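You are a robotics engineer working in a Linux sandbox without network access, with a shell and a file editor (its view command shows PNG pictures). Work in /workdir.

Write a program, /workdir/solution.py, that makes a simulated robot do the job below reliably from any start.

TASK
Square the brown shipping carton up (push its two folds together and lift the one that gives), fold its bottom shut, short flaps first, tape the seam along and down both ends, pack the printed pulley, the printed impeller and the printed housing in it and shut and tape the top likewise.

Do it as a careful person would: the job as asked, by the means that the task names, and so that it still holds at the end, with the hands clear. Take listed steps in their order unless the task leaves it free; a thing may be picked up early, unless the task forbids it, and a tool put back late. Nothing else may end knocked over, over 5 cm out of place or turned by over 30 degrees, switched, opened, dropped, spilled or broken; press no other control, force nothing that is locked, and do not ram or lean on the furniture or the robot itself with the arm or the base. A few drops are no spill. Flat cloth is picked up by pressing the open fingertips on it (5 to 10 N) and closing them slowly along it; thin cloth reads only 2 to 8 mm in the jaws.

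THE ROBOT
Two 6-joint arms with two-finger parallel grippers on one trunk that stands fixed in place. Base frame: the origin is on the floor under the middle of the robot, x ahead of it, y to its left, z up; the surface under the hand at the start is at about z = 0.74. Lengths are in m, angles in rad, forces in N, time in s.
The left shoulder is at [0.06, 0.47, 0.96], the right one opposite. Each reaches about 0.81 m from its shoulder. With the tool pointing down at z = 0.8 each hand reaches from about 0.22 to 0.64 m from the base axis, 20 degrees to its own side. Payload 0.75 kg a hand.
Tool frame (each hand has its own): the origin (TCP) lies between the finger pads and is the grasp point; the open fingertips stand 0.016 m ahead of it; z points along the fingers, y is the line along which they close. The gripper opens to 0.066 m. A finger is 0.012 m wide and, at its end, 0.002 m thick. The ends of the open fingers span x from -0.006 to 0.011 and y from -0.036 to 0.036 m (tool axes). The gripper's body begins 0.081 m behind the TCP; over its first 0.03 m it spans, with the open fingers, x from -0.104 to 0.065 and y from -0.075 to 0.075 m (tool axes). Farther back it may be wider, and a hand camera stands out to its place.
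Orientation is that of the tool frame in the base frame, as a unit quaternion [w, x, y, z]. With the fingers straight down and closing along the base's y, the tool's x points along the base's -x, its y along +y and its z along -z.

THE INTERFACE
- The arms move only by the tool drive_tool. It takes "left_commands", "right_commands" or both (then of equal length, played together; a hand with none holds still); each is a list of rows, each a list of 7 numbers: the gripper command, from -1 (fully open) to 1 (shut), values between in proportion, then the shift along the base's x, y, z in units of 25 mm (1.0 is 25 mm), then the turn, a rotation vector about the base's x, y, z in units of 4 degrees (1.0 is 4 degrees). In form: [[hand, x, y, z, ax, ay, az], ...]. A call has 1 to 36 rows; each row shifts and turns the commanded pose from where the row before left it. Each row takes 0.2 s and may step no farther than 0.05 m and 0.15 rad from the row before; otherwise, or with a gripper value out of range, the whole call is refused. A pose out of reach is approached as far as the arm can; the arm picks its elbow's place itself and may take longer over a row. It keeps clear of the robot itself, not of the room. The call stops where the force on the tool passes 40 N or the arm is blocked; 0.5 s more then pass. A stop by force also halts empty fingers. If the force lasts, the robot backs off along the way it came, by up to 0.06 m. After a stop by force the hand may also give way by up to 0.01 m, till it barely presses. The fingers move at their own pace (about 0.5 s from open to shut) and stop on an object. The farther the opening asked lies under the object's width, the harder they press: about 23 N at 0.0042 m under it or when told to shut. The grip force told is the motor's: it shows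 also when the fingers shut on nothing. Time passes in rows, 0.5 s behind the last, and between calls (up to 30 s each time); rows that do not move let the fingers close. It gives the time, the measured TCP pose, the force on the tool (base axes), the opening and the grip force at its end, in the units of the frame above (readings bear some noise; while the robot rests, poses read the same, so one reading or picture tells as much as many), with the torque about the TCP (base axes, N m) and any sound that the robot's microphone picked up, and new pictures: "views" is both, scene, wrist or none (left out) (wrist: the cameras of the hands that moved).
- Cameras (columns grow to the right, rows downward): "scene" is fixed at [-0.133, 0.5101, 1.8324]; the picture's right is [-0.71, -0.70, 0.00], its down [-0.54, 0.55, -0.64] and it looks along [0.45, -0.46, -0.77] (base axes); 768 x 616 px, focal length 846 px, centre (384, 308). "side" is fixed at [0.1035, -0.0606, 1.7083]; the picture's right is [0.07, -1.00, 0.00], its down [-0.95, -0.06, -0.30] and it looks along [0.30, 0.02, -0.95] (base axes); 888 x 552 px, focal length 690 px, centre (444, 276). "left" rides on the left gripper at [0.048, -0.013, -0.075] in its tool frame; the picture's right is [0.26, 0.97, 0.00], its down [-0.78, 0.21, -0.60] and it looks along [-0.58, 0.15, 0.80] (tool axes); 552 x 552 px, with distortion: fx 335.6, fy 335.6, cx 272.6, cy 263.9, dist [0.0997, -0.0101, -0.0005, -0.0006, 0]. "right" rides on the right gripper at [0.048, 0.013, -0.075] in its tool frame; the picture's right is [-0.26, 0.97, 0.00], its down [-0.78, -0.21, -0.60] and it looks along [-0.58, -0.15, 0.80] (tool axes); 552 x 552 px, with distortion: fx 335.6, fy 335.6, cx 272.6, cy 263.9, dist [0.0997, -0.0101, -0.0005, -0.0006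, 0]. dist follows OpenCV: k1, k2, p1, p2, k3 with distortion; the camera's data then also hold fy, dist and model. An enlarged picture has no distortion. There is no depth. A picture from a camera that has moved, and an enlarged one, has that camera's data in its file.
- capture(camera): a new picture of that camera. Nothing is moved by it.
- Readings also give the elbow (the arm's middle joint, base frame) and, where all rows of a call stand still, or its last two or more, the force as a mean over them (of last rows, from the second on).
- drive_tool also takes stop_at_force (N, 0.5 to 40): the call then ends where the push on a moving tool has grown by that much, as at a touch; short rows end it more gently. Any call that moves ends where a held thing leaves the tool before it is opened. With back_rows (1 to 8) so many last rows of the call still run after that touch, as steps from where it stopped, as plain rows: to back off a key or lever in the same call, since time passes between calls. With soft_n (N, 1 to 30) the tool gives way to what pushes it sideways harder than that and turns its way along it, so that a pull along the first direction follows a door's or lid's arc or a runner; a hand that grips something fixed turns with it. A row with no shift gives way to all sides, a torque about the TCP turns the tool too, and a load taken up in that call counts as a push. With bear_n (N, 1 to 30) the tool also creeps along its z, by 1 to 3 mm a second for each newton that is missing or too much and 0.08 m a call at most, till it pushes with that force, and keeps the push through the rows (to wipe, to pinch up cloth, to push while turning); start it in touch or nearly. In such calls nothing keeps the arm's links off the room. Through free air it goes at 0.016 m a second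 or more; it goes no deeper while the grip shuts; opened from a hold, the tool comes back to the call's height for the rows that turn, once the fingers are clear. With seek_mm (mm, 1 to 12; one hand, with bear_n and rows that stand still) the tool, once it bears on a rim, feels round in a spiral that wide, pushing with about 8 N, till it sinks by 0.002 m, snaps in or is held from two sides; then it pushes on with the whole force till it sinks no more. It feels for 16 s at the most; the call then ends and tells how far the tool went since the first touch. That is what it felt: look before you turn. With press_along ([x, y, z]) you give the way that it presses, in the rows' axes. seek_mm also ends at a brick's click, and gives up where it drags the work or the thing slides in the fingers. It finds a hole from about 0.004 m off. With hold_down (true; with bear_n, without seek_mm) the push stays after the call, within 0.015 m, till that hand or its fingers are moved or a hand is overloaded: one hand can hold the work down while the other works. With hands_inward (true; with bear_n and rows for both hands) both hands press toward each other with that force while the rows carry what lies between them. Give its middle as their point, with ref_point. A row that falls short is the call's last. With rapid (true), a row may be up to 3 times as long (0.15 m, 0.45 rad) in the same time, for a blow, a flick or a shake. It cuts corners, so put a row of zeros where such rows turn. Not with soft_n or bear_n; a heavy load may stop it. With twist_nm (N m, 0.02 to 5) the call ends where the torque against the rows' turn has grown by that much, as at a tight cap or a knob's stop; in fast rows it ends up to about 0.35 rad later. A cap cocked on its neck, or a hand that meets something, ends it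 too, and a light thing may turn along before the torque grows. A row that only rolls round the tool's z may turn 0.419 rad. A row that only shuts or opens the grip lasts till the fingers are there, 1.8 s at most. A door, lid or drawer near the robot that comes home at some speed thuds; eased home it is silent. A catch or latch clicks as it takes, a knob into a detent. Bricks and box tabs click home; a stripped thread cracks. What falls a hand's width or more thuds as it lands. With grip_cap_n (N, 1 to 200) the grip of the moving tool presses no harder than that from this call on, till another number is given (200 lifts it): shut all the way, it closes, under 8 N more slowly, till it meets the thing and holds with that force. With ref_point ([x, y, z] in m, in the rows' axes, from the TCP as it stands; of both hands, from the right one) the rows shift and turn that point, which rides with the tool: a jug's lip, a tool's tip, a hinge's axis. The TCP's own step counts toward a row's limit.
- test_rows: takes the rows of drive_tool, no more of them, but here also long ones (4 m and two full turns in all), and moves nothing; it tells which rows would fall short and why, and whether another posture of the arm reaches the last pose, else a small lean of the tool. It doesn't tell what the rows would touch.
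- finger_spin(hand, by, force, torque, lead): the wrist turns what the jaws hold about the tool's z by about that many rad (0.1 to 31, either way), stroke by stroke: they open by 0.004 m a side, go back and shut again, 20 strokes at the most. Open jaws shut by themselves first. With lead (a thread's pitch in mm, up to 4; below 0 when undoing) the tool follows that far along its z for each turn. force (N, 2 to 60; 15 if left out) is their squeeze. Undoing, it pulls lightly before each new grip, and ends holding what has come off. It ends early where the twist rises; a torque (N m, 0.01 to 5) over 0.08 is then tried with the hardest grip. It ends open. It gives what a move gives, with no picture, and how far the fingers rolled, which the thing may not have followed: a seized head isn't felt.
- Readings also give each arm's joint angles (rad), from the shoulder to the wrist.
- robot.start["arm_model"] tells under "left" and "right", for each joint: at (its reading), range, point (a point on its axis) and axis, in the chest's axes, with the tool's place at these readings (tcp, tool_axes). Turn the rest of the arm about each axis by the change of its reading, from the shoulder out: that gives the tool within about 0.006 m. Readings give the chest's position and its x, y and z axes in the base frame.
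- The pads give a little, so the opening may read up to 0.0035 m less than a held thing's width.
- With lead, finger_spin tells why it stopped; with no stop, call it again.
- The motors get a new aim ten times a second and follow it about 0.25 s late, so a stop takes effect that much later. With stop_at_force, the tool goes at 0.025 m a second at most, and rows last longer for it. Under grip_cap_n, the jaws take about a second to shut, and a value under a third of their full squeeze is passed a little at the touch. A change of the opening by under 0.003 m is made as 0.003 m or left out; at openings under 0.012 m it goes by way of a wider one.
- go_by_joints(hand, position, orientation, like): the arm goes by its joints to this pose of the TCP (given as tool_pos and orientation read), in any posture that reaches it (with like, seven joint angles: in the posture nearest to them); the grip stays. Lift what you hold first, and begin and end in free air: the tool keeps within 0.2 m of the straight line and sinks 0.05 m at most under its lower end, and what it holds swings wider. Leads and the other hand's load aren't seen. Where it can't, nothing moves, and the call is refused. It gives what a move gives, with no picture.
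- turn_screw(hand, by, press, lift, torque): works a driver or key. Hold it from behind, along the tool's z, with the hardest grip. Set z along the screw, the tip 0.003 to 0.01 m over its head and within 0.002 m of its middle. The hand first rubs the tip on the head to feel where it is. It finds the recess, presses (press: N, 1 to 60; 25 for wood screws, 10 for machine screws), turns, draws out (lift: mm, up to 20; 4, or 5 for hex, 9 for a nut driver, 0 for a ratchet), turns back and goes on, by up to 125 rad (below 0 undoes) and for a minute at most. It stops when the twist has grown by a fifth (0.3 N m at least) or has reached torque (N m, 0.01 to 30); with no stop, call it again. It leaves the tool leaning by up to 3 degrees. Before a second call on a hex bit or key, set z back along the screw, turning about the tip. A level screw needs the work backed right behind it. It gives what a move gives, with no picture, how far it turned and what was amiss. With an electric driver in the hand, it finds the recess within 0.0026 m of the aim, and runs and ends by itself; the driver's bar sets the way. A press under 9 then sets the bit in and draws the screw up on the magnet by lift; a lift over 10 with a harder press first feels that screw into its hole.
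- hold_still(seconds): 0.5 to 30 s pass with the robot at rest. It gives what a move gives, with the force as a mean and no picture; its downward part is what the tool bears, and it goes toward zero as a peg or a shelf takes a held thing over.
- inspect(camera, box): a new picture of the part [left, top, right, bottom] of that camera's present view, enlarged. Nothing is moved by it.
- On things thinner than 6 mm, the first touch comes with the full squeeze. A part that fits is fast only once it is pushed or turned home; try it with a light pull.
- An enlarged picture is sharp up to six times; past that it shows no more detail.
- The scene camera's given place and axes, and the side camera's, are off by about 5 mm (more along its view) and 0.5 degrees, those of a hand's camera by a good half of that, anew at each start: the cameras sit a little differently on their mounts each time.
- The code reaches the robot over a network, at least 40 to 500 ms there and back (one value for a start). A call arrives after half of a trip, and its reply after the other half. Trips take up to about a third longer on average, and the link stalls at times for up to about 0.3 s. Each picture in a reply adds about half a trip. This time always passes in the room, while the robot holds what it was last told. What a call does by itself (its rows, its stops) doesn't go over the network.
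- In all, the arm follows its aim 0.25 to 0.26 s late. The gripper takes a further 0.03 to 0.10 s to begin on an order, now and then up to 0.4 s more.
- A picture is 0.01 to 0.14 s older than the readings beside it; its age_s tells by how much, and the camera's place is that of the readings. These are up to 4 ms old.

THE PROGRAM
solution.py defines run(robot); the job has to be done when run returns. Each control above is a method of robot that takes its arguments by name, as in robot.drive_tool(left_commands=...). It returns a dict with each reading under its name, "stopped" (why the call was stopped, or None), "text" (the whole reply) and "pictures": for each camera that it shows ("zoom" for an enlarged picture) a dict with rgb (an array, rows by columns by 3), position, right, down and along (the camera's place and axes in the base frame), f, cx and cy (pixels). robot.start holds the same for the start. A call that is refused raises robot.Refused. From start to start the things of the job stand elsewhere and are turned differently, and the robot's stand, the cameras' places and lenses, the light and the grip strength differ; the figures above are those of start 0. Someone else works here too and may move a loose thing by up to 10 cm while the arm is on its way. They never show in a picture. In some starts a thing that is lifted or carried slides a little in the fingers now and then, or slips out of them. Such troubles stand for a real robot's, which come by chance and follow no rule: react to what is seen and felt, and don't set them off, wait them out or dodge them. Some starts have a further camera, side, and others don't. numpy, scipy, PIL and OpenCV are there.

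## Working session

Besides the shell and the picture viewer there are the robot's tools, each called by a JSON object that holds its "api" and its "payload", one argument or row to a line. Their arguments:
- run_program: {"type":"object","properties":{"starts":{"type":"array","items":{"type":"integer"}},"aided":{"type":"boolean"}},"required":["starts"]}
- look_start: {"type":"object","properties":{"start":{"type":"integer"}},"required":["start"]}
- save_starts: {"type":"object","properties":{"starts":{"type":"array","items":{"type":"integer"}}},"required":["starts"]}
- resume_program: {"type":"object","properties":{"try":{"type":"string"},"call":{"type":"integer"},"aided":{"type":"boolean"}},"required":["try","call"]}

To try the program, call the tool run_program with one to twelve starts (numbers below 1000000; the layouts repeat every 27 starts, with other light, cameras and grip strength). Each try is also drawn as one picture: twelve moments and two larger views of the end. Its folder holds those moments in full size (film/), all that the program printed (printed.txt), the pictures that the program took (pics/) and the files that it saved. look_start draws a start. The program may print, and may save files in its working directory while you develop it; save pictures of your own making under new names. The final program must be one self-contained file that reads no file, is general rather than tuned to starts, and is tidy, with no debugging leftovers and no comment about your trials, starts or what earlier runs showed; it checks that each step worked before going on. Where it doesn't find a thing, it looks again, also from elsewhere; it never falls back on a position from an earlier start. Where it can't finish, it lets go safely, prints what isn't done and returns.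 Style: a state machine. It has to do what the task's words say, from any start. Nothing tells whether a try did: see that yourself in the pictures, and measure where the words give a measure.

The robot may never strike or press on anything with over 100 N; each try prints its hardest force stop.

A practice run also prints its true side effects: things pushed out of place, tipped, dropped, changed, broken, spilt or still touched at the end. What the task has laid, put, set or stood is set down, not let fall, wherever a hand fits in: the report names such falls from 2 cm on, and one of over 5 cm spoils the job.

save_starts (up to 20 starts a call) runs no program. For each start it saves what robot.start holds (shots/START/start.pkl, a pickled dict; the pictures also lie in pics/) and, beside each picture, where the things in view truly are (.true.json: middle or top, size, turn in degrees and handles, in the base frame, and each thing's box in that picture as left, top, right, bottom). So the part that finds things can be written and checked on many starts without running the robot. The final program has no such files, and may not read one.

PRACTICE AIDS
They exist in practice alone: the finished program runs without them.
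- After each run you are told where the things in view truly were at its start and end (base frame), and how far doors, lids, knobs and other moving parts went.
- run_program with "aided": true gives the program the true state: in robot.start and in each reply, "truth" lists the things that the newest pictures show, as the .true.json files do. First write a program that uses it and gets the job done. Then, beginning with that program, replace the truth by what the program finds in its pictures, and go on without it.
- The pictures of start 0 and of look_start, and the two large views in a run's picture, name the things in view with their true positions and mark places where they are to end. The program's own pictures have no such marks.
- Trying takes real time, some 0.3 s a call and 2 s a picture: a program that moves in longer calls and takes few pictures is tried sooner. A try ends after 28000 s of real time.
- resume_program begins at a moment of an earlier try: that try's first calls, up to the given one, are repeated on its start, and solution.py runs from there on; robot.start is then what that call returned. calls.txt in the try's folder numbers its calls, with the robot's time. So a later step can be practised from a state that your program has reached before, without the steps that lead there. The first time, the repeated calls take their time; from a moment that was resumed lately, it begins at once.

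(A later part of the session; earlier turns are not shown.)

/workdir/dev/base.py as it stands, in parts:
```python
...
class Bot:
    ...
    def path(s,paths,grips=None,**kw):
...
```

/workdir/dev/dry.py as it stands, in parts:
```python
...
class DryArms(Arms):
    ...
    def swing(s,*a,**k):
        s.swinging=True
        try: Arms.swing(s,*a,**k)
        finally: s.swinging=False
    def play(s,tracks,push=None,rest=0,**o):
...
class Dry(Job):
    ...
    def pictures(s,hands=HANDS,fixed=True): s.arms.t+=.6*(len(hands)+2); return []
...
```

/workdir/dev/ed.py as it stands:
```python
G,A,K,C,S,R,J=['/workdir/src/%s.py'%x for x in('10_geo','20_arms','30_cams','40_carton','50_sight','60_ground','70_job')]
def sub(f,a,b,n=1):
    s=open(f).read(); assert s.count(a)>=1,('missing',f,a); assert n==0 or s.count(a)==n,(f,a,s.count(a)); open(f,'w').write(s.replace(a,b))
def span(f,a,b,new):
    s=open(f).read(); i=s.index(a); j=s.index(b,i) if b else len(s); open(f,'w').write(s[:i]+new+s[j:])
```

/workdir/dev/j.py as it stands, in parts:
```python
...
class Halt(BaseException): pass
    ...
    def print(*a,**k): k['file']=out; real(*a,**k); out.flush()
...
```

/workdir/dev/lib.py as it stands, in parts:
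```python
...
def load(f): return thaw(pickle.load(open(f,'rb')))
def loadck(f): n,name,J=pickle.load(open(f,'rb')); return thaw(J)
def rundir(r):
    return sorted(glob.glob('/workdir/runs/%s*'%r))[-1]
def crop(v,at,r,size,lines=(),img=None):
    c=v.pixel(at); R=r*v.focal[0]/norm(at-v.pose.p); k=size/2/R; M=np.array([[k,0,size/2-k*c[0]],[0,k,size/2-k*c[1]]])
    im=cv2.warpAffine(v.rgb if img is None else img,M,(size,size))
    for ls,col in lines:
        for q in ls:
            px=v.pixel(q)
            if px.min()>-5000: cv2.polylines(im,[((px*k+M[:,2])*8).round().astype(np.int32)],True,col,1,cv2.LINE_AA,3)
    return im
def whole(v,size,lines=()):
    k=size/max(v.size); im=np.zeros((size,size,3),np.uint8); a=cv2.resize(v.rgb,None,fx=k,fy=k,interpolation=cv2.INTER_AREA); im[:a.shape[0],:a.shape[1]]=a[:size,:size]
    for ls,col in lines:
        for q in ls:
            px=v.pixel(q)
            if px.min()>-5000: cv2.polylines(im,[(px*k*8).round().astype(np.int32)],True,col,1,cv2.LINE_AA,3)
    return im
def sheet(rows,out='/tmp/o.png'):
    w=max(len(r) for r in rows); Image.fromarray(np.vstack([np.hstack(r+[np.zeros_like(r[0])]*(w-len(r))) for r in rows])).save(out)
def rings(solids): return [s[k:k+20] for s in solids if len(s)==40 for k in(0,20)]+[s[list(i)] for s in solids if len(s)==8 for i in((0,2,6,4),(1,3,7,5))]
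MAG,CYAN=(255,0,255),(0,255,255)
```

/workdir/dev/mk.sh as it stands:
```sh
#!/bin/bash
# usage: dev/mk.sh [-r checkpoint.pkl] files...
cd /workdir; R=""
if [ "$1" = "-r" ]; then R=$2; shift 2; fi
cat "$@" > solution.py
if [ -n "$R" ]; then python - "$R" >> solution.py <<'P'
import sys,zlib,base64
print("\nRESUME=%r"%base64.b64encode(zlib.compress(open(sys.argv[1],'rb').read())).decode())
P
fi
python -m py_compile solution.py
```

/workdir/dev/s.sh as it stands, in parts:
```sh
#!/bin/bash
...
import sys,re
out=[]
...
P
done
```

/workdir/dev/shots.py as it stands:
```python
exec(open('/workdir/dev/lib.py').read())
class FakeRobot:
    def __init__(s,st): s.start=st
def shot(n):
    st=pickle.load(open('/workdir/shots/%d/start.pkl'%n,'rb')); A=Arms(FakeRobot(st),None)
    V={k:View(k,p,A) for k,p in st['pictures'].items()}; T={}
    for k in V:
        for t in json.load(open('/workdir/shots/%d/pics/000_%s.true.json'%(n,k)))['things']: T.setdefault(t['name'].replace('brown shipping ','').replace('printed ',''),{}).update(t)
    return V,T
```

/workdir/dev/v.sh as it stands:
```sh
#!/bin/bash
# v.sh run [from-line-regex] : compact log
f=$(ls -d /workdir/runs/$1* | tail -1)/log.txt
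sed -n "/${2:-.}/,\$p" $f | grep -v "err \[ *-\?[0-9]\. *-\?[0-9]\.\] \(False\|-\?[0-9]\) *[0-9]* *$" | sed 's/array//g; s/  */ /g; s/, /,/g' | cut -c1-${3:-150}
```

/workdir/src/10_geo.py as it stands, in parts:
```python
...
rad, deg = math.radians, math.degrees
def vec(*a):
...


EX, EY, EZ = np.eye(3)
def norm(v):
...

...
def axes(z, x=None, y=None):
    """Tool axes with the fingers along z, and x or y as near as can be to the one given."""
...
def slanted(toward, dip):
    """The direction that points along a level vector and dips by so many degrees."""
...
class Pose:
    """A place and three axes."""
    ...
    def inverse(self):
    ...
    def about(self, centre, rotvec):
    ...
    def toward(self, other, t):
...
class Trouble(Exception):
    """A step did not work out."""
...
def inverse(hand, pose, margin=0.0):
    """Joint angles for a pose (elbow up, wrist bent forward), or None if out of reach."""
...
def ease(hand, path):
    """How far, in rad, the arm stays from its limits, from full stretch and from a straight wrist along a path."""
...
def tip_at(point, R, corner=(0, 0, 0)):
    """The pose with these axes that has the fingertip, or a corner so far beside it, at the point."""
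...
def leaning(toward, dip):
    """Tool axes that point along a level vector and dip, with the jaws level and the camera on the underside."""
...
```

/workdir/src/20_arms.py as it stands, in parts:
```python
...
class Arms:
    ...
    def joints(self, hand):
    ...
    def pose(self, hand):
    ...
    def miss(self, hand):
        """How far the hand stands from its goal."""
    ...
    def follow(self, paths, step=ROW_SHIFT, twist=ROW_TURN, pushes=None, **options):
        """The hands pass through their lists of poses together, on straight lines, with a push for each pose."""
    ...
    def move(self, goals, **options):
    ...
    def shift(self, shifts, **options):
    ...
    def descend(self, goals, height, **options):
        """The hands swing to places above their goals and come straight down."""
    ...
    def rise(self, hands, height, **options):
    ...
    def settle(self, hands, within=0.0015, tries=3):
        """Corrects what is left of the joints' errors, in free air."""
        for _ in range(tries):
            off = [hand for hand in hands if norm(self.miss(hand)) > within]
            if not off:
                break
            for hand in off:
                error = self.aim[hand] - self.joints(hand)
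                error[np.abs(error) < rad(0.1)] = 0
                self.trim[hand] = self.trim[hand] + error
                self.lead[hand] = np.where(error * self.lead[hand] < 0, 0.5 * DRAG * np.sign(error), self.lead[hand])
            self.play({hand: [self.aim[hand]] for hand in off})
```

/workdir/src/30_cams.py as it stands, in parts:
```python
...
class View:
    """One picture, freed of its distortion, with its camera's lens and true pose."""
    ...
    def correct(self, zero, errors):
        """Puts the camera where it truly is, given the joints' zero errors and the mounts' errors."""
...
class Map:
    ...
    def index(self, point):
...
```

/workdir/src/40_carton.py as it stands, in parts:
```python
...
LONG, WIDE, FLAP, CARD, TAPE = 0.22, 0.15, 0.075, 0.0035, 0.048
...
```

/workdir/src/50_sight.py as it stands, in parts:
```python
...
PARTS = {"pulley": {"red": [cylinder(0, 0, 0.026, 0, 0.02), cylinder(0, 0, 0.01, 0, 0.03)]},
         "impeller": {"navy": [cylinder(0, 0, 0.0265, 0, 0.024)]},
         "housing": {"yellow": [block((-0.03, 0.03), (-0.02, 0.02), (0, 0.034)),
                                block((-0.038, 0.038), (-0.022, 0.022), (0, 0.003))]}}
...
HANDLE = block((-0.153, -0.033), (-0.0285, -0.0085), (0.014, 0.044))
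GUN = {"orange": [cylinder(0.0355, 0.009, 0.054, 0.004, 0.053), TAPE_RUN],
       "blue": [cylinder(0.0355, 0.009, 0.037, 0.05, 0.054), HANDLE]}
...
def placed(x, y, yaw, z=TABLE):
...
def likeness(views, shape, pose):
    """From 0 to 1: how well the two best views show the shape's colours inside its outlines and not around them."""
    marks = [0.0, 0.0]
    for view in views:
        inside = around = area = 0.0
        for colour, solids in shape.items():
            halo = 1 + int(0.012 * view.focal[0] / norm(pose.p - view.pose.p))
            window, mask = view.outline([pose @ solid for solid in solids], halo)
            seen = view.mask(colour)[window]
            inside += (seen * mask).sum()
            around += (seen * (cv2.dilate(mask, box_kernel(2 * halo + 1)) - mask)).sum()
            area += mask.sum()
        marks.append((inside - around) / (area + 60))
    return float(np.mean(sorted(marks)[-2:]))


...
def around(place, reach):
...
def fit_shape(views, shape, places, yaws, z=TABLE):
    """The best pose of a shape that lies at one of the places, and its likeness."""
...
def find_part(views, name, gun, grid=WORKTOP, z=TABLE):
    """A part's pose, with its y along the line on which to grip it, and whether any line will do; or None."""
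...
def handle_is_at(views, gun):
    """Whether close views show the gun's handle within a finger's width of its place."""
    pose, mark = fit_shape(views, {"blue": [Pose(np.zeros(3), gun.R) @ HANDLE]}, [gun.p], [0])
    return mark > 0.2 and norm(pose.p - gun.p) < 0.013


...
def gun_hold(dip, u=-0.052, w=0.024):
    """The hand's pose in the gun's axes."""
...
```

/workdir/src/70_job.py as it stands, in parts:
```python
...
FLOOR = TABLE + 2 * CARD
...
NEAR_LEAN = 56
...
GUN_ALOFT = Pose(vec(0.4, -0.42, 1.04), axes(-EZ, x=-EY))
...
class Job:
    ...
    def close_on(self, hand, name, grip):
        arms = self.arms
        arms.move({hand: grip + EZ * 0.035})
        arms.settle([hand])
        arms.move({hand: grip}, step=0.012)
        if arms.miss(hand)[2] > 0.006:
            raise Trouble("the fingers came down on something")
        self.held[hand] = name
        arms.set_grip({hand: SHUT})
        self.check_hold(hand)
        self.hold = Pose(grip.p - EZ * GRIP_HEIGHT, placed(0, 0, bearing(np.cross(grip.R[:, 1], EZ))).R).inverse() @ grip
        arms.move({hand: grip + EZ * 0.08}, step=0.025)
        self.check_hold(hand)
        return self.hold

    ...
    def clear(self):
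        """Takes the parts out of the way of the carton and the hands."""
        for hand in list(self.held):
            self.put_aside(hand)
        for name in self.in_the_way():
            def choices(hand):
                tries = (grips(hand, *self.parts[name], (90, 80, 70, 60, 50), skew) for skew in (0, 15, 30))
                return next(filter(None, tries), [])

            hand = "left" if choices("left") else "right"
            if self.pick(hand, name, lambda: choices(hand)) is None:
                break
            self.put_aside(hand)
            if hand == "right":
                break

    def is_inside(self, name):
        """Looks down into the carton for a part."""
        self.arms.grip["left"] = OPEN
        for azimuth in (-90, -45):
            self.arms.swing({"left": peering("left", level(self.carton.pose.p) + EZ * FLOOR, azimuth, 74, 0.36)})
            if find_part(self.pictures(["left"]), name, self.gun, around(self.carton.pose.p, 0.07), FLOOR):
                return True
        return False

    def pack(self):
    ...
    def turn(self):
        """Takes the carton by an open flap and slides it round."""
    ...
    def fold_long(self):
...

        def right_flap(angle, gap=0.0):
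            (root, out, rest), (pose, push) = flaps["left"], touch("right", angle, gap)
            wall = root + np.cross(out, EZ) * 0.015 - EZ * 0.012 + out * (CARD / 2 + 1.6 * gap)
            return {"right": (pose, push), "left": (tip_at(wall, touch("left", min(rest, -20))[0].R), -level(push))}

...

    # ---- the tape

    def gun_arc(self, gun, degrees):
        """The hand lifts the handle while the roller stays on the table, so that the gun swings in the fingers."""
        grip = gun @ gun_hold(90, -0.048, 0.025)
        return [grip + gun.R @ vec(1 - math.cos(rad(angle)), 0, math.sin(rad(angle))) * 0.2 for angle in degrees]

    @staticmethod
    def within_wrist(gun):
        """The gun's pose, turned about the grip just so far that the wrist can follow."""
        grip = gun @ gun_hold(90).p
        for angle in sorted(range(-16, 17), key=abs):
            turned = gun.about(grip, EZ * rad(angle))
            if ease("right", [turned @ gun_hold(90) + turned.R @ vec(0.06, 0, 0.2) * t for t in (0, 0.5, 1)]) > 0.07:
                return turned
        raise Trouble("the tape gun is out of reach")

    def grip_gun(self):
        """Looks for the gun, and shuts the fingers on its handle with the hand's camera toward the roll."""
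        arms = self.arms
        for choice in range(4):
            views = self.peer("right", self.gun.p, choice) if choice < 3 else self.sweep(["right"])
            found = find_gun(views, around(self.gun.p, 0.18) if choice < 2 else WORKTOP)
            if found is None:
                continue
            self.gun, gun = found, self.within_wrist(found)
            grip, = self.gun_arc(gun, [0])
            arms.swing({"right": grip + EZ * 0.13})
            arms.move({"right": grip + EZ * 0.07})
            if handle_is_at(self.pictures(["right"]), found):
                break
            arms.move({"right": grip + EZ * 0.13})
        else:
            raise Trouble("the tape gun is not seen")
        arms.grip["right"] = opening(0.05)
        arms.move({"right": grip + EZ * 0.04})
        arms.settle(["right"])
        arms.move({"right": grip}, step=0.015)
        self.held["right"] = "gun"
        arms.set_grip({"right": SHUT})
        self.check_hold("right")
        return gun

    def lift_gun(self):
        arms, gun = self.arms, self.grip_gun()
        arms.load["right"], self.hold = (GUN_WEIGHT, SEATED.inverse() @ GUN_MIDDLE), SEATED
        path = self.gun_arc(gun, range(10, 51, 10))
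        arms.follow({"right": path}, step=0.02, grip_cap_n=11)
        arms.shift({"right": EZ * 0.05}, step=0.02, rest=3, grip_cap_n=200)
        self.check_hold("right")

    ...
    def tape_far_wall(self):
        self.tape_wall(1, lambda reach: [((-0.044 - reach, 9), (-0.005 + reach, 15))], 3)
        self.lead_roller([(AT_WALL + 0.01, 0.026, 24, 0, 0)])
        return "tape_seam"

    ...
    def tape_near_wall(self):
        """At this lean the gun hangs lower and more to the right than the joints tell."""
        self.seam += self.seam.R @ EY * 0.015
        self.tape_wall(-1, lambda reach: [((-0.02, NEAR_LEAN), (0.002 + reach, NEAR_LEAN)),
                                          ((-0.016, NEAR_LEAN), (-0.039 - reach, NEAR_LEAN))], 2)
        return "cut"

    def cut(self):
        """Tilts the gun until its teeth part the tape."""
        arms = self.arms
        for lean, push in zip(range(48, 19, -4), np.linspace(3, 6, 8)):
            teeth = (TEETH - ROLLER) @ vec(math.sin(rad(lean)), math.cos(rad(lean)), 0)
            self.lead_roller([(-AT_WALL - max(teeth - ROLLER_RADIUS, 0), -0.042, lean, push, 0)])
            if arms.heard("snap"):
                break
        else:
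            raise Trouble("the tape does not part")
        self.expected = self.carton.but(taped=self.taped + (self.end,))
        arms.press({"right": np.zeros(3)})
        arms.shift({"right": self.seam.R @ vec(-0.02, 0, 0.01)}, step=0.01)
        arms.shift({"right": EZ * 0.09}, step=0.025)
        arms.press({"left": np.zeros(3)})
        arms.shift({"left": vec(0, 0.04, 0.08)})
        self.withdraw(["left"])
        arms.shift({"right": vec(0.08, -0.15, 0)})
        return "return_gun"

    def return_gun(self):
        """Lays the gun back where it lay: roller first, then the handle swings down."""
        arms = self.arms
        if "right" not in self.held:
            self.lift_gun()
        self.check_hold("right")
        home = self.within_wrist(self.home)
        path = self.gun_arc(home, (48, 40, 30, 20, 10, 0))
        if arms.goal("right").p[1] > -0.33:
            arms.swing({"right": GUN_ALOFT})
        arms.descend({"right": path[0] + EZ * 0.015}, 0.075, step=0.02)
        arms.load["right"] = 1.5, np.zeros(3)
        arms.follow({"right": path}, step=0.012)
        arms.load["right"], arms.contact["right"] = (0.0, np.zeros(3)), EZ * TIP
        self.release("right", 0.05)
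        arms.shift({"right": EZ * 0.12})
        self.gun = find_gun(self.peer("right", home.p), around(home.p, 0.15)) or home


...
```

```bash
cd /workdir; export OMP_NUM_THREADS=1; grep -h "gun #" runs/064_start1{14,32}/log.txt | sed 's/array//g; s/  */ /g' | cut -c1-110; cat > /tmp/t.py <<'E'
exec(open('/workdir/dev/lib.py').read())
g=placed(.581,-.683,rad(5))
for t in (0,.5,.75,1):
    P=g@gun_hold(90)+g.R@vec(.06,0,.2)*t; q=inverse('right',P); print(t,P.p,q,ease('right',[P]))
print(inverse('right',GUN_ALOFT))
G=[]
for n in range(27):
    for f in glob.glob('/workdir/shots/%d/pics/*.true.json'%n):
        j=json.load(open(f)); j=j['things'] if isinstance(j,dict) and 'things' in j else j
        t=[x for x in j if 'gun' in x['name']] if isinstance(j,list) else []
        if t: G.append((n,*np.round(np.array(t[0]['centre'][:2])*100).astype(int).tolist(),int(t[0]['yaw']))); break
print(G)
rows=[]
d=load('runs/064_start132/pimpeller_490.pkl'); d2=load('runs/064_start132/pimpeller_494.pkl')
rows.append([crop(v,vec(.4,.116,.76),.1,400) for v in (d['views'][0],d2['views'][0],d['views'][-1])]+[whole(d['views'][0],400)])
d=load('runs/064_start132/cfind_420.pkl'); rows.append([crop(v,vec(.433,.365,.76),.12,400) for v in d['views']])
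sheet(rows)
E
python /tmp/t.py
```

```text
 gun #31 (([ 585., -681.]), 5.7) | true False
>take_gun #288 t=427
 gun #292 (([ 580., -678.]), 4.6) | true False
>take_gun #328 t=484
 gun #332 (([ 580., -678.]), 4.6) | true False
 gun #31 (([ 476., -605.]), 9.3) | true ([0.482, -0.601, 0.769], 10.0, 0)
>take_gun #240 t=374
 gun #244 (([ 478., -606.]), 9.3) | true ([0.482, -0.601, 0.769], 10.0, 0)
 gun #254 (([ 477., -605.]), 9.3) | true False
 gun #264 (([ 477., -605.]), 9.3) | true False
 gun #280 (([ 477., -605.]), 9.3) | true False
>return_gun #386 t=568
 gun #396 (([ 489., -608.]), 8.1) | true ([0.494, -0.602, 0.769], 9.0, 0)
0 [ 0.531 -0.706  0.764] [-0.465  0.854  1.232  0.     1.055  2.59 ] 0.3659828741240788
0.5 [ 0.561 -0.703  0.864] [-0.436  0.809  0.963  0.     1.37   2.618] 0.23142160046393495
0.75 [ 0.576 -0.702  0.914] [-0.423  0.853  0.711  0.     1.577  2.631] 0.10571628746359135
1 [ 0.591 -0.701  0.964] None -1.0
[ 0.146 -0.051  1.698  0.     1.495 -1.425]
[(0, 42, -45, 11), (5, 42, -47, 23), (7, 44, -51, 19), (8, 54, -58, -3), (9, 41, -46, 25), (16, 44, -50, 9), (18, 40, -50, 15), (19, 42, -38, 4), (20, 46, -54, 8), (22, 47, -56, -4), (23, 44, -53, 11), (25, 46, -56, 7)]
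```

View /tmp/o.png

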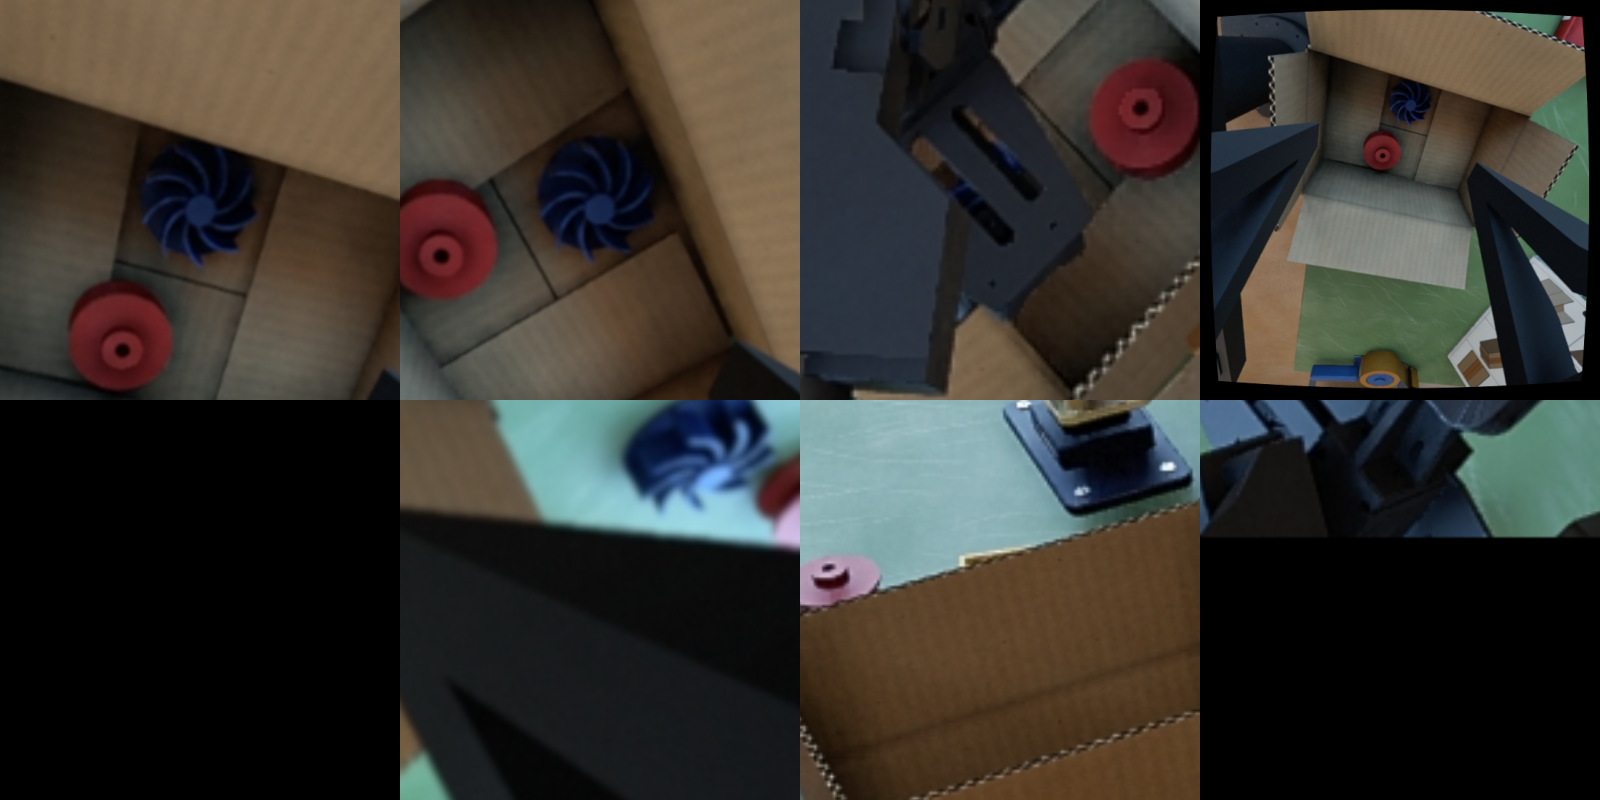

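```bash
cd /workdir; export OMP_NUM_THREADS=1; cat >> dev/lib.py <<'E'
def picview(run,n,ck=None):
    """the View taken by call n of a run"""
    d=rundir(run); J=loadck([f for f in sorted(glob.glob(d+'/ck_*.pkl')) if int(os.path.basename(f)[3:6])<=n][-1]); A=J.arms
    A.reading=[l for l in pickle.load(open(d+'/log.pkl','rb')) if l['n']<n][-1]['r']
    f=glob.glob(d+'/pics/%03d_*.json'%n)[0]; p=json.load(open(f)); p['rgb']=np.array(Image.open(glob.glob(f[:-5]+'.[pj][np]g')[0]).convert('RGB'))
    return View(f[:-5].split('_')[-1],p,A,J.edge).correct(A.zero,J.errors)
E
ls runs/064_start132/pics | sed -n '150,156p' | tr '\n' ' '; ls runs/064_start132/pics | wc -l; sed -n 241,252p runs/064_start132/calls.txt | cut -c1-80; cat > /tmp/t.py <<'E'
exec(open('/workdir/dev/lib.py').read())
for f in sorted(glob.glob('runs/06[34]*/p*_*.pkl')):
    d=load(f)
    if d['state']=='pack' and len(d['args'])>2:
        name=os.path.basename(f)[1:].split('_')[0]; v=d['views'][0]; r=find_part([v,v],name,*d['args'])
        t=d['TR'][name]; P=placed(*t['centre'][:2],rad(t['yaw']),FLOOR)
        print(f[5:],d['result'] is not None,r and round(likeness([v,v],PARTS[name],r[0]),2),r and r[1],round(fit_shape([v,v],PARTS[name],[P.p],[rad(t['yaw'])],FLOOR)[1],2),t['tilt'],t['centre'][2])
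E
python /tmp/t.py
```

```text
184_left.png 185_right.json 185_right.png 186_scene.json 186_scene.png 187_side.json 187_side.png 478
241 379.6 s drive_tool
242 379.9 s capture
243 380.3 s capture
244 380.5 s capture
245 387.0 s drive_tool
246 388.0 s drive_tool
247 388.2 s capture
248 388.5 s capture
249 388.8 s capture
250 390.0 s drive_tool
251 394.0 s drive_tool
252 394.2 s capture
063_start123/phousing_523.pkl True 0.92 False 0.92 6 0.763
063_start123/pimpeller_491.pkl True 0.62 True 0.62 0 0.758
063_start123/ppulley_464.pkl True 0.92 True 0.92 6 0.761
064_start117/phousing_458.pkl True 0.88 False 0.88 6 0.763
064_start117/pimpeller_429.pkl True 0.57 True 0.57 0 0.758
064_start117/ppulley_402.pkl True 0.9 True 0.9 6 0.761
064_start121/phousing_429.pkl True 0.89 False 0.89 6 0.763
064_start121/pimpeller_399.pkl True 0.73 True 0.74 0 0.758
064_start121/ppulley_369.pkl True 0.9 True 0.9 7 0.762
064_start125/phousing_445.pkl True 0.9 False 0.89 7 0.763
064_start125/pimpeller_416.pkl True 0.72 True 0.73 0 0.758
064_start125/ppulley_385.pkl True 0.89 True 0.89 6 0.761
064_start132/pimpeller_490.pkl False 0.63 True 0.64 0 0.758
064_start132/pimpeller_494.pkl False 0.73 True 0.73 0 0.758
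064_start132/pimpeller_519.pkl False 0.66 True 0.66 0 0.758
064_start132/pimpeller_523.pkl False 0.72 True 0.72 0 0.758
064_start132/pimpeller_557.pkl False 0.65 True 0.65 0 0.758
064_start132/pimpeller_561.pkl False 0.73 True 0.73 0 0.758
064_start132/ppulley_459.pkl True 0.89 True 0.89 6 0.761
```

```bash
cd /workdir; export OMP_NUM_THREADS=1; cat > /tmp/t.py <<'E'
exec(open('/workdir/dev/lib.py').read())
rows=[]
for run,g,ns in (('064_start132',244,(247,257)),('064_start132',280,(283,)),('064_start121',None,None),('064_start125',None,None),('064_start117',None,None)):
    if g is None: g=int(sorted(glob.glob(rundir(run)+'/gun_*'))[1][-7:-4]); ns=(g+3,)
    t=load(rundir(run)+'/gun_%d.pkl'%g)['result']
    for n in ns:
        V=[picview(run,n+k) for k in range(3)]; sh={"blue":[Pose(np.zeros(3),t.R)@HANDLE]}
        print(run,n,[v.name for v in V],[(((p.p-t.p)*1e3)[:2].round(),round(m,2)) for p,m in (fit_shape(W,sh,[t.p],[0]) for W in (V,V[:1]*2,V[1:]))])
        if n==247: rows.append([crop(v,t@vec(-.08,-.018,.03),.12,400,[(rings([t@s for s in GUN['blue']]),MAG)]) for v in V])
sheet(rows)
E
python /tmp/t.py | sed 's/array//g'
```

```text
Traceback (most recent call last):
  File "/tmp/t.py", line 7, in <module>
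    V=[picview(run,n+k) for k in range(3)]; sh={"blue":[Pose(np.zeros(3),t.R)@HANDLE]}
       ~~~~~~~^^^^^^^^^
  File "<string>", line 33, in picview
IndexError: list index out of range
```

View /tmp/o.png

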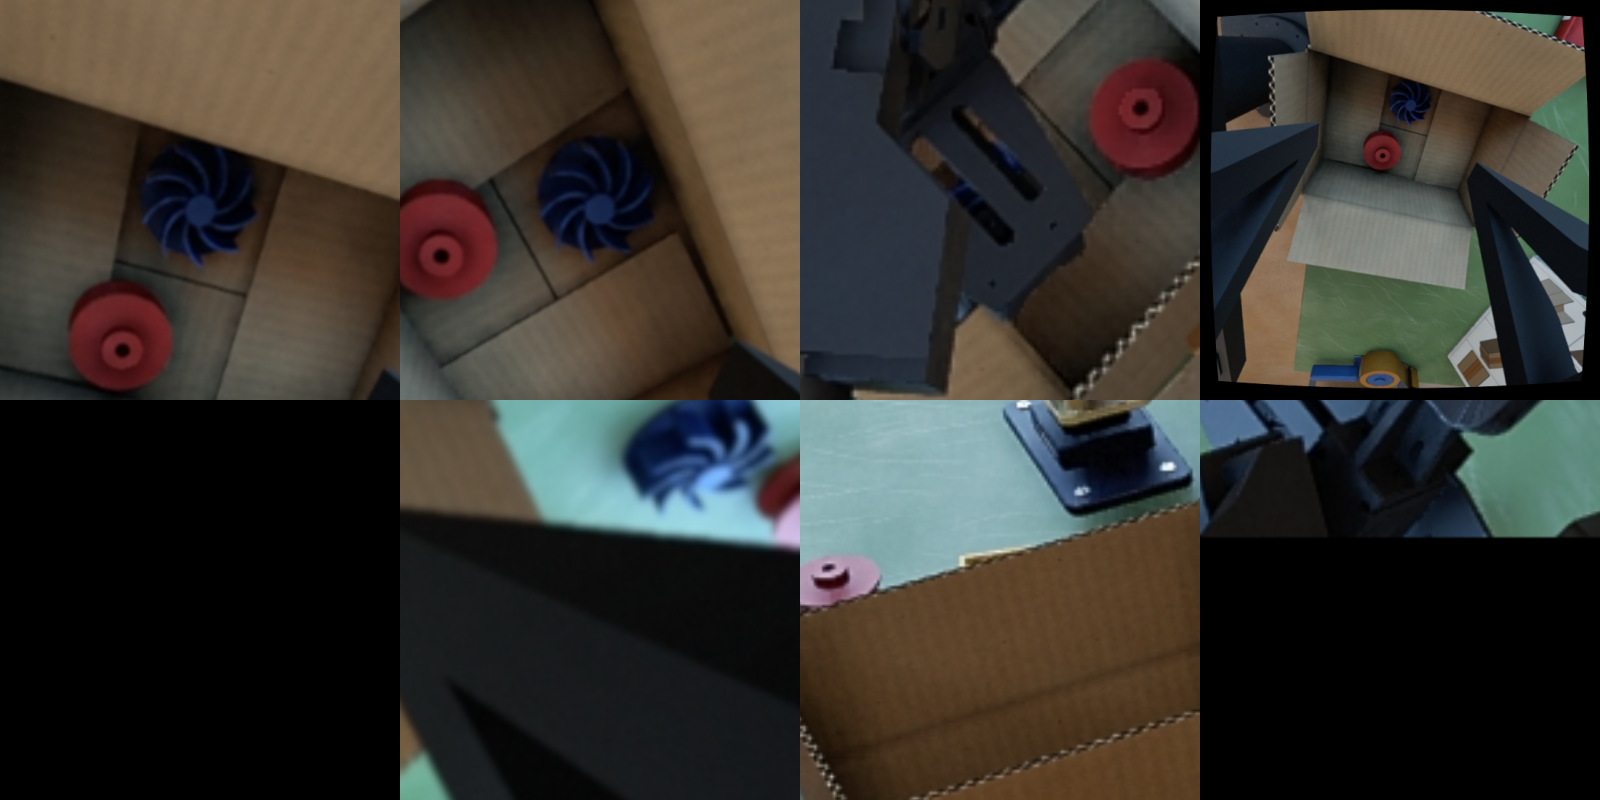

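```bash
cd /workdir; export OMP_NUM_THREADS=1; ls runs/064_start132/pics/*.json | xargs -n1 basename | head -24 | tr '\n' ' '; python - <<'E'
exec(open('/workdir/dev/ed.py').read())
sub('/workdir/dev/lib.py',"f=glob.glob(d+'/pics/%03d_*.json'%n)[0];","caps=[int(l.split()[0]) for l in open(d+'/calls.txt') if 'capture' in l]; f=sorted(glob.glob(d+'/pics/*[ted].json'))[caps.index(n)-len(caps)];")
E
python /tmp/t.py | sed 's/array//g'
```

```text
000_left.json 000_right.json 000_scene.json 000_side.json 001_left.json 001_right.json 002_left.json 002_right.json 004_left.json 004_right.json 005_left.json 005_right.json 007_left.json 007_right.json 008_left.json 008_right.json 014_scene.json 015_side.json 016_scene.json 017_side.json 019_left.json 021_left.json 024_left.json 028_right.json 064_start132 247 ['right', 'scene', 'side'] [(([15.,  8.]), 0.72), (([15.,  8.]), 0.77), (([4., 3.]), 0.39)]
064_start132 257 ['right', 'scene', 'side'] [(([15.,  8.]), 0.72), (([13.,  7.]), 0.82), (([4., 3.]), 0.39)]
064_start132 283 ['right', 'scene', 'side'] [(([6., 4.]), 0.85), (([6., 4.]), 0.91), (([6., 4.]), 0.39)]
064_start121 225 ['right', 'scene', 'side'] [(([10., -1.]), 0.77), (([10., -2.]), 0.77), (([5., 0.]), 0.76)]
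064_start125 234 ['right', 'scene', 'side'] [(([3., 2.]), 0.74), (([3., 2.]), 0.87), (([6., 1.]), 0.51)]
064_start117 246 ['right', 'scene', 'side'] [(([2., 1.]), 0.86), (([2., 1.]), 0.89), (([2., 0.]), 0.79)]xargs: basename: terminated by signal 13
```

View /tmp/o.png

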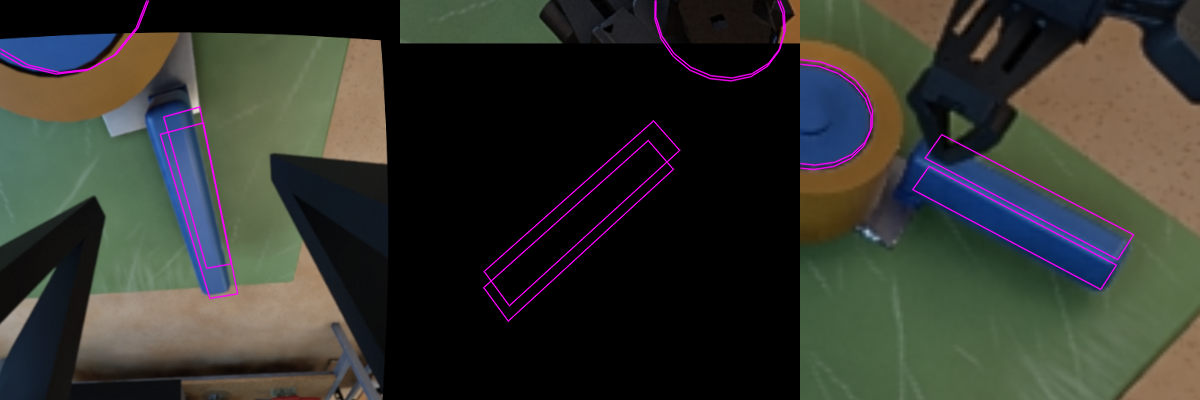

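```bash
cd /workdir; export OMP_NUM_THREADS=1; cat > /tmp/e.py <<'E'
exec(open('/workdir/dev/ed.py').read())
sub(S,"    return mark > 0.2 and norm(pose.p - gun.p) < 0.013","    return mark > 0.2 and norm((pose.p - gun.p) @ gun.R * (0.55, 1, 0)) < 0.014")
sub(S,"    marks = [0.0, 0.0]\n","    marks = []\n")
sub(J,'if find_part(self.pictures(["left"]), name, self.gun, around(self.carton.pose.p, 0.07), FLOOR):','if find_part(self.pictures(["left"], False), name, None, around(self.carton.pose.p, 0.07), FLOOR):')
sub(A,'''        """Corrects what is left of the joints' errors, in free air."""
''','''        """Corrects what is left of the joints' errors, in free air; what that takes against friction is not kept."""
        kept = {hand: self.trim[hand] + self.aim[hand] - self.joints(hand) for hand in hands}
''')
sub(A,"            self.play({hand: [self.aim[hand]] for hand in off})\n","            self.play({hand: [self.aim[hand]] for hand in off})\n        self.trim.update(kept)\n")
sub(J,'''        if arms.miss(hand)[2] > 0.006:
            raise Trouble("the fingers came down on something")
''','''        if arms.miss(hand)[2] > 0.004 and arms.reading[hand + "_ft_force"][2] > 15:
            raise Trouble("the fingers came down on something")
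        arms.settle([hand], 0.004, 1)
''')
span(J,"    def gun_arc(","    def grip_gun",'''    @staticmethod
    def gun_arc(gun, shares):
        """The hand lifts the handle and tips forward while the roller stays on the table: the gun swings in the fingers."""
        grip = gun @ gun_hold(90, -0.048, 0.025)
        return [grip.about(grip.p, gun.R @ -EY * rad(16 * t)) + gun.R @ vec(1 - math.cos(0.6 * t), 0, math.sin(0.6 * t)) * 0.2
                for t in shares]

    def within_wrist(self, gun):
        """The gun's pose, turned about the grip just so far that the wrist can follow."""
        for angle in sorted(range(-16, 17), key=abs):
            turned = gun.about(gun @ gun_hold(90).p, EZ * rad(angle))
            path = self.gun_arc(turned, (0, 0.5, 1))
            if ease("right", [path[0] + EZ * 0.07, *path, path[-1] + EZ * 0.05]) > 0.06:
                return turned
        raise Trouble("the tape gun is out of reach")

''')
sub(J,'''            arms.swing({"right": grip + EZ * 0.13})
            arms.move({"right": grip + EZ * 0.07})
''','''            arms.descend({"right": grip + EZ * 0.07}, 0.06)
''')
sub(J,'''            arms.move({"right": grip + EZ * 0.13})
''','''            arms.rise(["right"], 0.06)
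''')
sub(J,'''        path = self.gun_arc(gun, range(10, 51, 10))
        arms.follow({"right": path}, step=0.02, grip_cap_n=11)
''','''        arms.follow({"right": self.gun_arc(gun, np.linspace(0.2, 1, 5))}, step=0.016, grip_cap_n=11)
''')
sub(J,"self.gun_arc(home, (48, 40, 30, 20, 10, 0))","self.gun_arc(home, np.linspace(0.96, 0, 6))")
sub(J,'''        arms.shift({"right": EZ * 0.12})
        self.gun =''','''        arms.rise(["right"], 0.12)
        self.gun =''')
sub(J,"[((-0.044 - reach, 9), (-0.005 + reach, 15))]","[((-0.037 - reach, 9), (0.001 + reach, 15))]")
sub(J,"self.seam.R @ EY * 0.015","self.seam.R @ EY * 0.007")
sub(J,"(0.002 + reach, NEAR_LEAN)","(-0.002 + reach, NEAR_LEAN)")
sub(J,"(-0.039 - reach, NEAR_LEAN)","(-0.036 - reach, NEAR_LEAN)")
sub(J,"-0.042, lean, push, 0)","-0.036, lean, push, 0)")
E
python /tmp/e.py; python dev/dry.py 6 8 19 24 9 | grep -v "^extra\|q5"; cat > dev/x.py <<'E'
FIX=False; MAXT=1; TRACE=('fold_long',); TRACE_ROWS=3
def STOP(J,name):
    return name=='take_gun'
E
dev/mk.sh -r runs/064_start121/ck_480_fold_long.pkl src/*.py dev/j.py dev/x.py
```

```text
-- 6 The carton is packed and taped shut.
-- 8 The carton is packed and taped shut.
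-- 19 The carton is packed and taped shut.
-- 24 The carton is packed and taped shut.
-- 9 The carton is packed and taped shut.
```

{"api": "resume_program", "payload": {
  "try": "064_start121",
  "call": 480,
  "aided": true
}}

```text
start 121: the program ran to its end; ended at 840 s after 39 calls; force stops 1, the hardest at 42 N; side effects: none; picture: runs/065_start121/film.png
truly, at the start (base frame, m): brown shipping carton middle [0.391, -0.135, 0.742], turned -79.0 degrees; printed pulley middle [0.497, 0.096, 0.755], turned -47.0 degrees; brown shipping carton inside top [0.347, -0.144, 0.818], turned -79.0 degrees; printed impeller middle [0.487, 0.218, 0.754], turned 96.0 degrees; printed housing middle [0.353, 0.106, 0.757], turned 162.0 degrees; brown shipping carton left wall middle [0.384, -0.101, 0.748], turned to 2.0 degrees (shut 90.0, open 0.0); brown shipping carton back wall middle [0.42, -0.282, 0.751], turned to 178.0 degrees (shut 90.0, open 0.0); brown shipping carton front bottom flap middle [0.304, -0.152, 0.742], turned to 0.0 degrees (shut 90.0, open 0.0); brown shipping carton left bottom flap middle [0.301, -0.117, 0.748], turned to 0.0 degrees (shut 90.0, open 0.0); brown shipping carton back bottom flap middle [0.332, -0.299, 0.751], turned to 0.0 degrees (shut 90.0, open 0.0); brown shipping carton front top flap middle [0.478, -0.118, 0.742], turned to 0.0 degrees (shut 90.0, open 0.0); brown shipping carton left top flap middle [0.468, -0.085, 0.748], turned to 0.0 degrees (shut 90.0, open 0.0); brown shipping carton back top flap middle [0.507, -0.265, 0.751], turned to 0.0 degrees (shut 90.0, open 0.0); brown shipping carton right wall middle [0.426, -0.317, 0.744], turned to 2.0 degrees (shut 90.0, open 0.0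); brown shipping carton right bottom flap middle [0.343, -0.333, 0.744], turned to -0.0 degrees (shut 90.0, open 0.0); brown shipping carton right top flap middle [0.51, -0.301, 0.744], turned to -0.0 degrees (shut 90.0, open 0.0)
truly, at the end (base frame, m): brown shipping carton middle [0.39, 0.062, 0.792], turned 3.0 degrees; printed pulley middle [0.431, 0.021, 0.762], turned 64.0 degrees; brown shipping carton inside top [0.394, -0.014, 0.748], turned 3.0 degrees; printed impeller middle [0.407, -0.053, 0.758], turned 83.0 degrees; printed housing middle [0.372, 0.015, 0.763], turned -85.0 degrees; brown shipping carton front top flap middle [0.389, 0.083, 0.875], turned to -32.0 degrees (shut 90.0, open 0.0); brown shipping carton back top flap middle [0.403, -0.079, 0.879], turned to 18.1 degrees (shut 90.0, open 0.0); brown shipping carton right top flap middle [0.471, -0.011, 0.841], turned to 87.3 degrees (shut 90.0, open 0.0); brown shipping carton left top flap middle [0.323, -0.017, 0.841], turned to 87.8 degrees (shut 90.0, open 0.0); brown shipping carton back wall middle [0.404, -0.091, 0.793], turned to 92.2 degrees (shut 90.0, open 0.0); brown shipping carton right wall middle [0.509, -0.008, 0.792], turned to 87.8 degrees (shut 90.0, open 0.0); brown shipping carton left wall middle [0.285, -0.021, 0.792], turned to 87.8 degrees (shut 90.0, open 0.0); brown shipping carton front bottom flap middle [0.392, 0.024, 0.742], turned to 90.0 degrees (shut 90.0, open 0.0); brown shipping carton back bottom flap middle [0.402, -0.053, 0.742], turned to 89.9 degrees (shut 90.0, open 0.0); brown shipping carton right bottom flap middle [0.471, -0.011, 0.746], turned to 89.7 degrees (shut 90.0, open 0.0); brown shipping carton left bottom flap middle [0.323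, -0.017, 0.746], turned to 89.7 degrees (shut 90.0, open 0.0)
truly, parts that move: brown shipping carton left wall turns from 90 (shut) to 0 (open) degrees: 2 at the start, 2 to 135 on the way, 87.8 at the end; brown shipping carton back wall turns from 90 (shut) to 0 (open) degrees: 178 at the start, 45 to 178 on the way, 92.2 at the end; brown shipping carton front bottom flap turns from 90 (shut) to 0 (open) degrees: 0 at the start, 0 to 90.3 on the way, 90 at the end; brown shipping carton left bottom flap turns from 90 (shut) to 0 (open) degrees: 0 at the start, 0 to 168.7 on the way, 89.7 at the end; brown shipping carton back bottom flap turns from 90 (shut) to 0 (open) degrees: 0 at the start, -1.1 to 90.4 on the way, 89.9 at the end; brown shipping carton front top flap turns from 90 (shut) to 0 (open) degrees: 0 at the start, -92.1 to 1.6 on the way, -32 at the end; brown shipping carton left top flap turns from 90 (shut) to 0 (open) degrees: 0 at the start, 0 to 168.7 on the way, 87.8 at the end; brown shipping carton back top flap turns from 90 (shut) to 0 (open) degrees: 0 at the start, -89.9 to 61.4 on the way, 18.1 at the end
END choose #519 t=840 troubles 1
```

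```bash
cd /workdir; dev/v.sh 065 . 170 | sed 's/\[ /[/g'
```

```text
>fold_long #480 t=797
 #490 l[403 34 831] m[3 -1 -1] P[0 -2 0] r[405 -167 861] m[-1 0 1] P[0 2 1] TOP(391,-43) y180 sq88 f[-32,88,-28,87] 
 #492 l[402 33 832] m[2 -2 -1] P[0 -4 0] r[407 -156 874] m[1 4 4] P[0 4 1] TOP(392,-45) y-179 sq88 f[-32,88,-12,87] 
 #494 l[400 31 831] m[-1 -4 -1] P[0 -5 0] r[406 -144 882] m[0 7 3] P[0 5 0] TOP(391,-48) y-180 sq88 f[-32,88,8,87] 
 #496 l[395 26 833] m[-5 -9 0] P[0 -7 0] r[402 -128 883] m[-4 10 3] P[0 7 -1] TOP(390,-50) y-180 sq88 f[-32,88,27,88] 
 #498 l[395 26 833] m[-5 -9 0] P[0 -6 0] r[402 -118 877] m[-4 7 -1] P[0 6 -3] TOP(390,-51) y-180 sq88 f[-32,88,39,88] 
 #500 l[394 27 833] m[-6 -8 0] P[0 -5 0] r[403 -108 870] m[-2 5 -2] P[0 5 -5] TOP(391,-49) y-179 sq88 f[-32,88,50,89] 
 #502 l[395 27 832] m[-5 -8 0] P[0 -4 0] r[403 -101 860] m[-2 3 -2] P[0 4 -6] TOP(391,-49) y-179 sq88 f[-32,88,61,89] 
 #504 l[403 33 831] m[3 -1 -1] P[0 -2 0] r[408 -96 861] m[3 1 14] P[0 2 -7] TOP(394,-44) y-178 sq88 f[-32,88,58,89] 
 #506 l[409 39 830] m[9 5 -2] P[0 -1 0] r[415 -96 861] m[9 0 31] P[0 1 -7] TOP(400,-38) y-178 sq88 f[-32,88,54,89] 
fold_long: stopped in row 3 (right hand): the force on the tool passed its limit at 42 N (the readings are from after the stop); the commanded pose is now the measured on
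HALT
END #519 t=840 cpu=78 mem=196
```

```bash
cd /workdir; export OMP_NUM_THREADS=1; cat > /tmp/e.py <<'E'
exec(open('/workdir/dev/ed.py').read())
span(J,'''            if hand == "right":
                R = axes(slanted(-out, np.interp(angle, [-47, 0, 60, 90]''','''        def right_flap''','''            if hand == "right":
                R = axes(slanted(-out, np.interp(angle, [-47, 0, 60, 90], [10, 45, 57, 50])), x=-ahead)
                lever, aside, corner = 0.051, 0.015, (0, 0.034, 0)
            else:
                first, last = axes(slanted(-out, 50 + min(angle, 0)), x=-ahead), leaning(turn(-EZ * rad(10)) @ ahead, 55)
                R = Pose(root, first).toward(Pose(root, last), np.interp(angle, [10, 80], [0, 1])).R
                lever, aside = 0.058, -np.interp(angle, [10, 40], [0.02, 0.03])
                corner = (np.interp(angle, [10, 40], [0, 0.006]), 0.019, 0)
            pose = tip_at(root + along * lever + ahead * aside + normal * (CARD / 2 + gap), R, corner)
            return pose, -normal * np.interp(angle - min(rest, 30), [0, 55], [0.09, 0.39]) / lever

''')
E
python /tmp/e.py; cat > dev/x.py <<'E'
FIX=False; MAXT=1; TRACE=('fold_long',); TRACE_ROWS=5
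def STOP(J,name):
    return name=='return_gun'
E
dev/mk.sh -r runs/064_start121/ck_480_fold_long.pkl src/*.py dev/j.py dev/x.py
```

```text
(no output)
```

{"api": "resume_program", "payload": {
  "try": "064_start121",
  "call": 480,
  "aided": true
}}

```text
start 121: the program ran to its end; ended at 935 s after 118 calls; force stops 0; side effects: order gun is still touched; picture: runs/066_start121/film.png
truly, at the start (base frame, m): brown shipping carton middle [0.391, -0.135, 0.742], turned -79.0 degrees; printed pulley middle [0.497, 0.096, 0.755], turned -47.0 degrees; brown shipping carton inside top [0.347, -0.144, 0.818], turned -79.0 degrees; printed impeller middle [0.487, 0.218, 0.754], turned 96.0 degrees; printed housing middle [0.353, 0.106, 0.757], turned 162.0 degrees; brown shipping carton left wall middle [0.384, -0.101, 0.748], turned to 2.0 degrees (shut 90.0, open 0.0); brown shipping carton back wall middle [0.42, -0.282, 0.751], turned to 178.0 degrees (shut 90.0, open 0.0); brown shipping carton front bottom flap middle [0.304, -0.152, 0.742], turned to 0.0 degrees (shut 90.0, open 0.0); brown shipping carton left bottom flap middle [0.301, -0.117, 0.748], turned to 0.0 degrees (shut 90.0, open 0.0); brown shipping carton back bottom flap middle [0.332, -0.299, 0.751], turned to 0.0 degrees (shut 90.0, open 0.0); brown shipping carton front top flap middle [0.478, -0.118, 0.742], turned to 0.0 degrees (shut 90.0, open 0.0); brown shipping carton left top flap middle [0.468, -0.085, 0.748], turned to 0.0 degrees (shut 90.0, open 0.0); brown shipping carton back top flap middle [0.507, -0.265, 0.751], turned to 0.0 degrees (shut 90.0, open 0.0); brown shipping carton right wall middle [0.426, -0.317, 0.744], turned to 2.0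 degrees (shut 90.0, open 0.0); brown shipping carton right bottom flap middle [0.343, -0.333, 0.744], turned to -0.0 degrees (shut 90.0, open 0.0); brown shipping carton right top flap middle [0.51, -0.301, 0.744], turned to -0.0 degrees (shut 90.0, open 0.0)
truly, at the end (base frame, m): brown shipping carton middle [0.388, 0.036, 0.792], turned 2.0 degrees; printed impeller middle [0.403, -0.08, 0.758], turned 81.0 degrees; blue tape gun middle [0.324, -0.072, 1.023], turned -3.0 degrees; brown shipping carton front top flap middle [0.389, -0.003, 0.843], turned to 90.3 degrees (shut 90.0, open 0.0); brown shipping carton left top flap middle [0.319, -0.042, 0.839], turned to 90.0 degrees (shut 90.0, open 0.0); brown shipping carton right top flap middle [0.467, -0.04, 0.839], turned to 90.0 degrees (shut 90.0, open 0.0); brown shipping carton back top flap middle [0.397, -0.08, 0.843], turned to 90.3 degrees (shut 90.0, open 0.0); brown shipping carton right wall middle [0.505, -0.038, 0.792], turned to 87.7 degrees (shut 90.0, open 0.0); brown shipping carton left wall middle [0.281, -0.044, 0.792], turned to 87.7 degrees (shut 90.0, open 0.0); brown shipping carton front bottom flap middle [0.389, -0.003, 0.742], turned to 90.0 degrees (shut 90.0, open 0.0); brown shipping carton back wall middle [0.398, -0.118, 0.792], turned to 92.3 degrees (shut 90.0, open 0.0); brown shipping carton right bottom flap middle [0.467, -0.04, 0.745], turned to 89.7 degrees (shut 90.0, open 0.0); brown shipping carton back bottom flap middle [0.397, -0.08, 0.742], turned to 90.0 degrees (shut 90.0, open 0.0); red scrap tray middle [0.49, 0.38, 0.754], turned -90.0 degrees
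truly, parts that move: brown shipping carton left wall turns from 90 (shut) to 0 (open) degrees: 2 at the start, 2 to 87.8 on the way, 87.7 at the end; brown shipping carton back wall turns from 90 (shut) to 0 (open) degrees: 178 at the start, 92.2 to 178 on the way, 92.3 at the end; brown shipping carton front bottom flap turns from 90 (shut) to 0 (open) degrees: 0 at the start, 0 to 90.1 on the way, 90 at the end; brown shipping carton left bottom flap turns from 90 (shut) to 0 (open) degrees: 0 at the start, 0 to 89.8 on the way, 89.7 at the end; brown shipping carton back bottom flap turns from 90 (shut) to 0 (open) degrees: 0 at the start, 0 to 90 on the way, 90 at the end; brown shipping carton front top flap turns from 90 (shut) to 0 (open) degrees: 0 at the start, -32.2 to 90.4 on the way, 90.3 at the end; brown shipping carton left top flap turns from 90 (shut) to 0 (open) degrees: 0 at the start, 0 to 90.1 on the way, 90 at the end; brown shipping carton back top flap turns from 90 (shut) to 0 (open) degrees: 0 at the start, -44.3 to 90.3 on the way, 90.3 at the end
END choose #598 t=935 troubles 1
```

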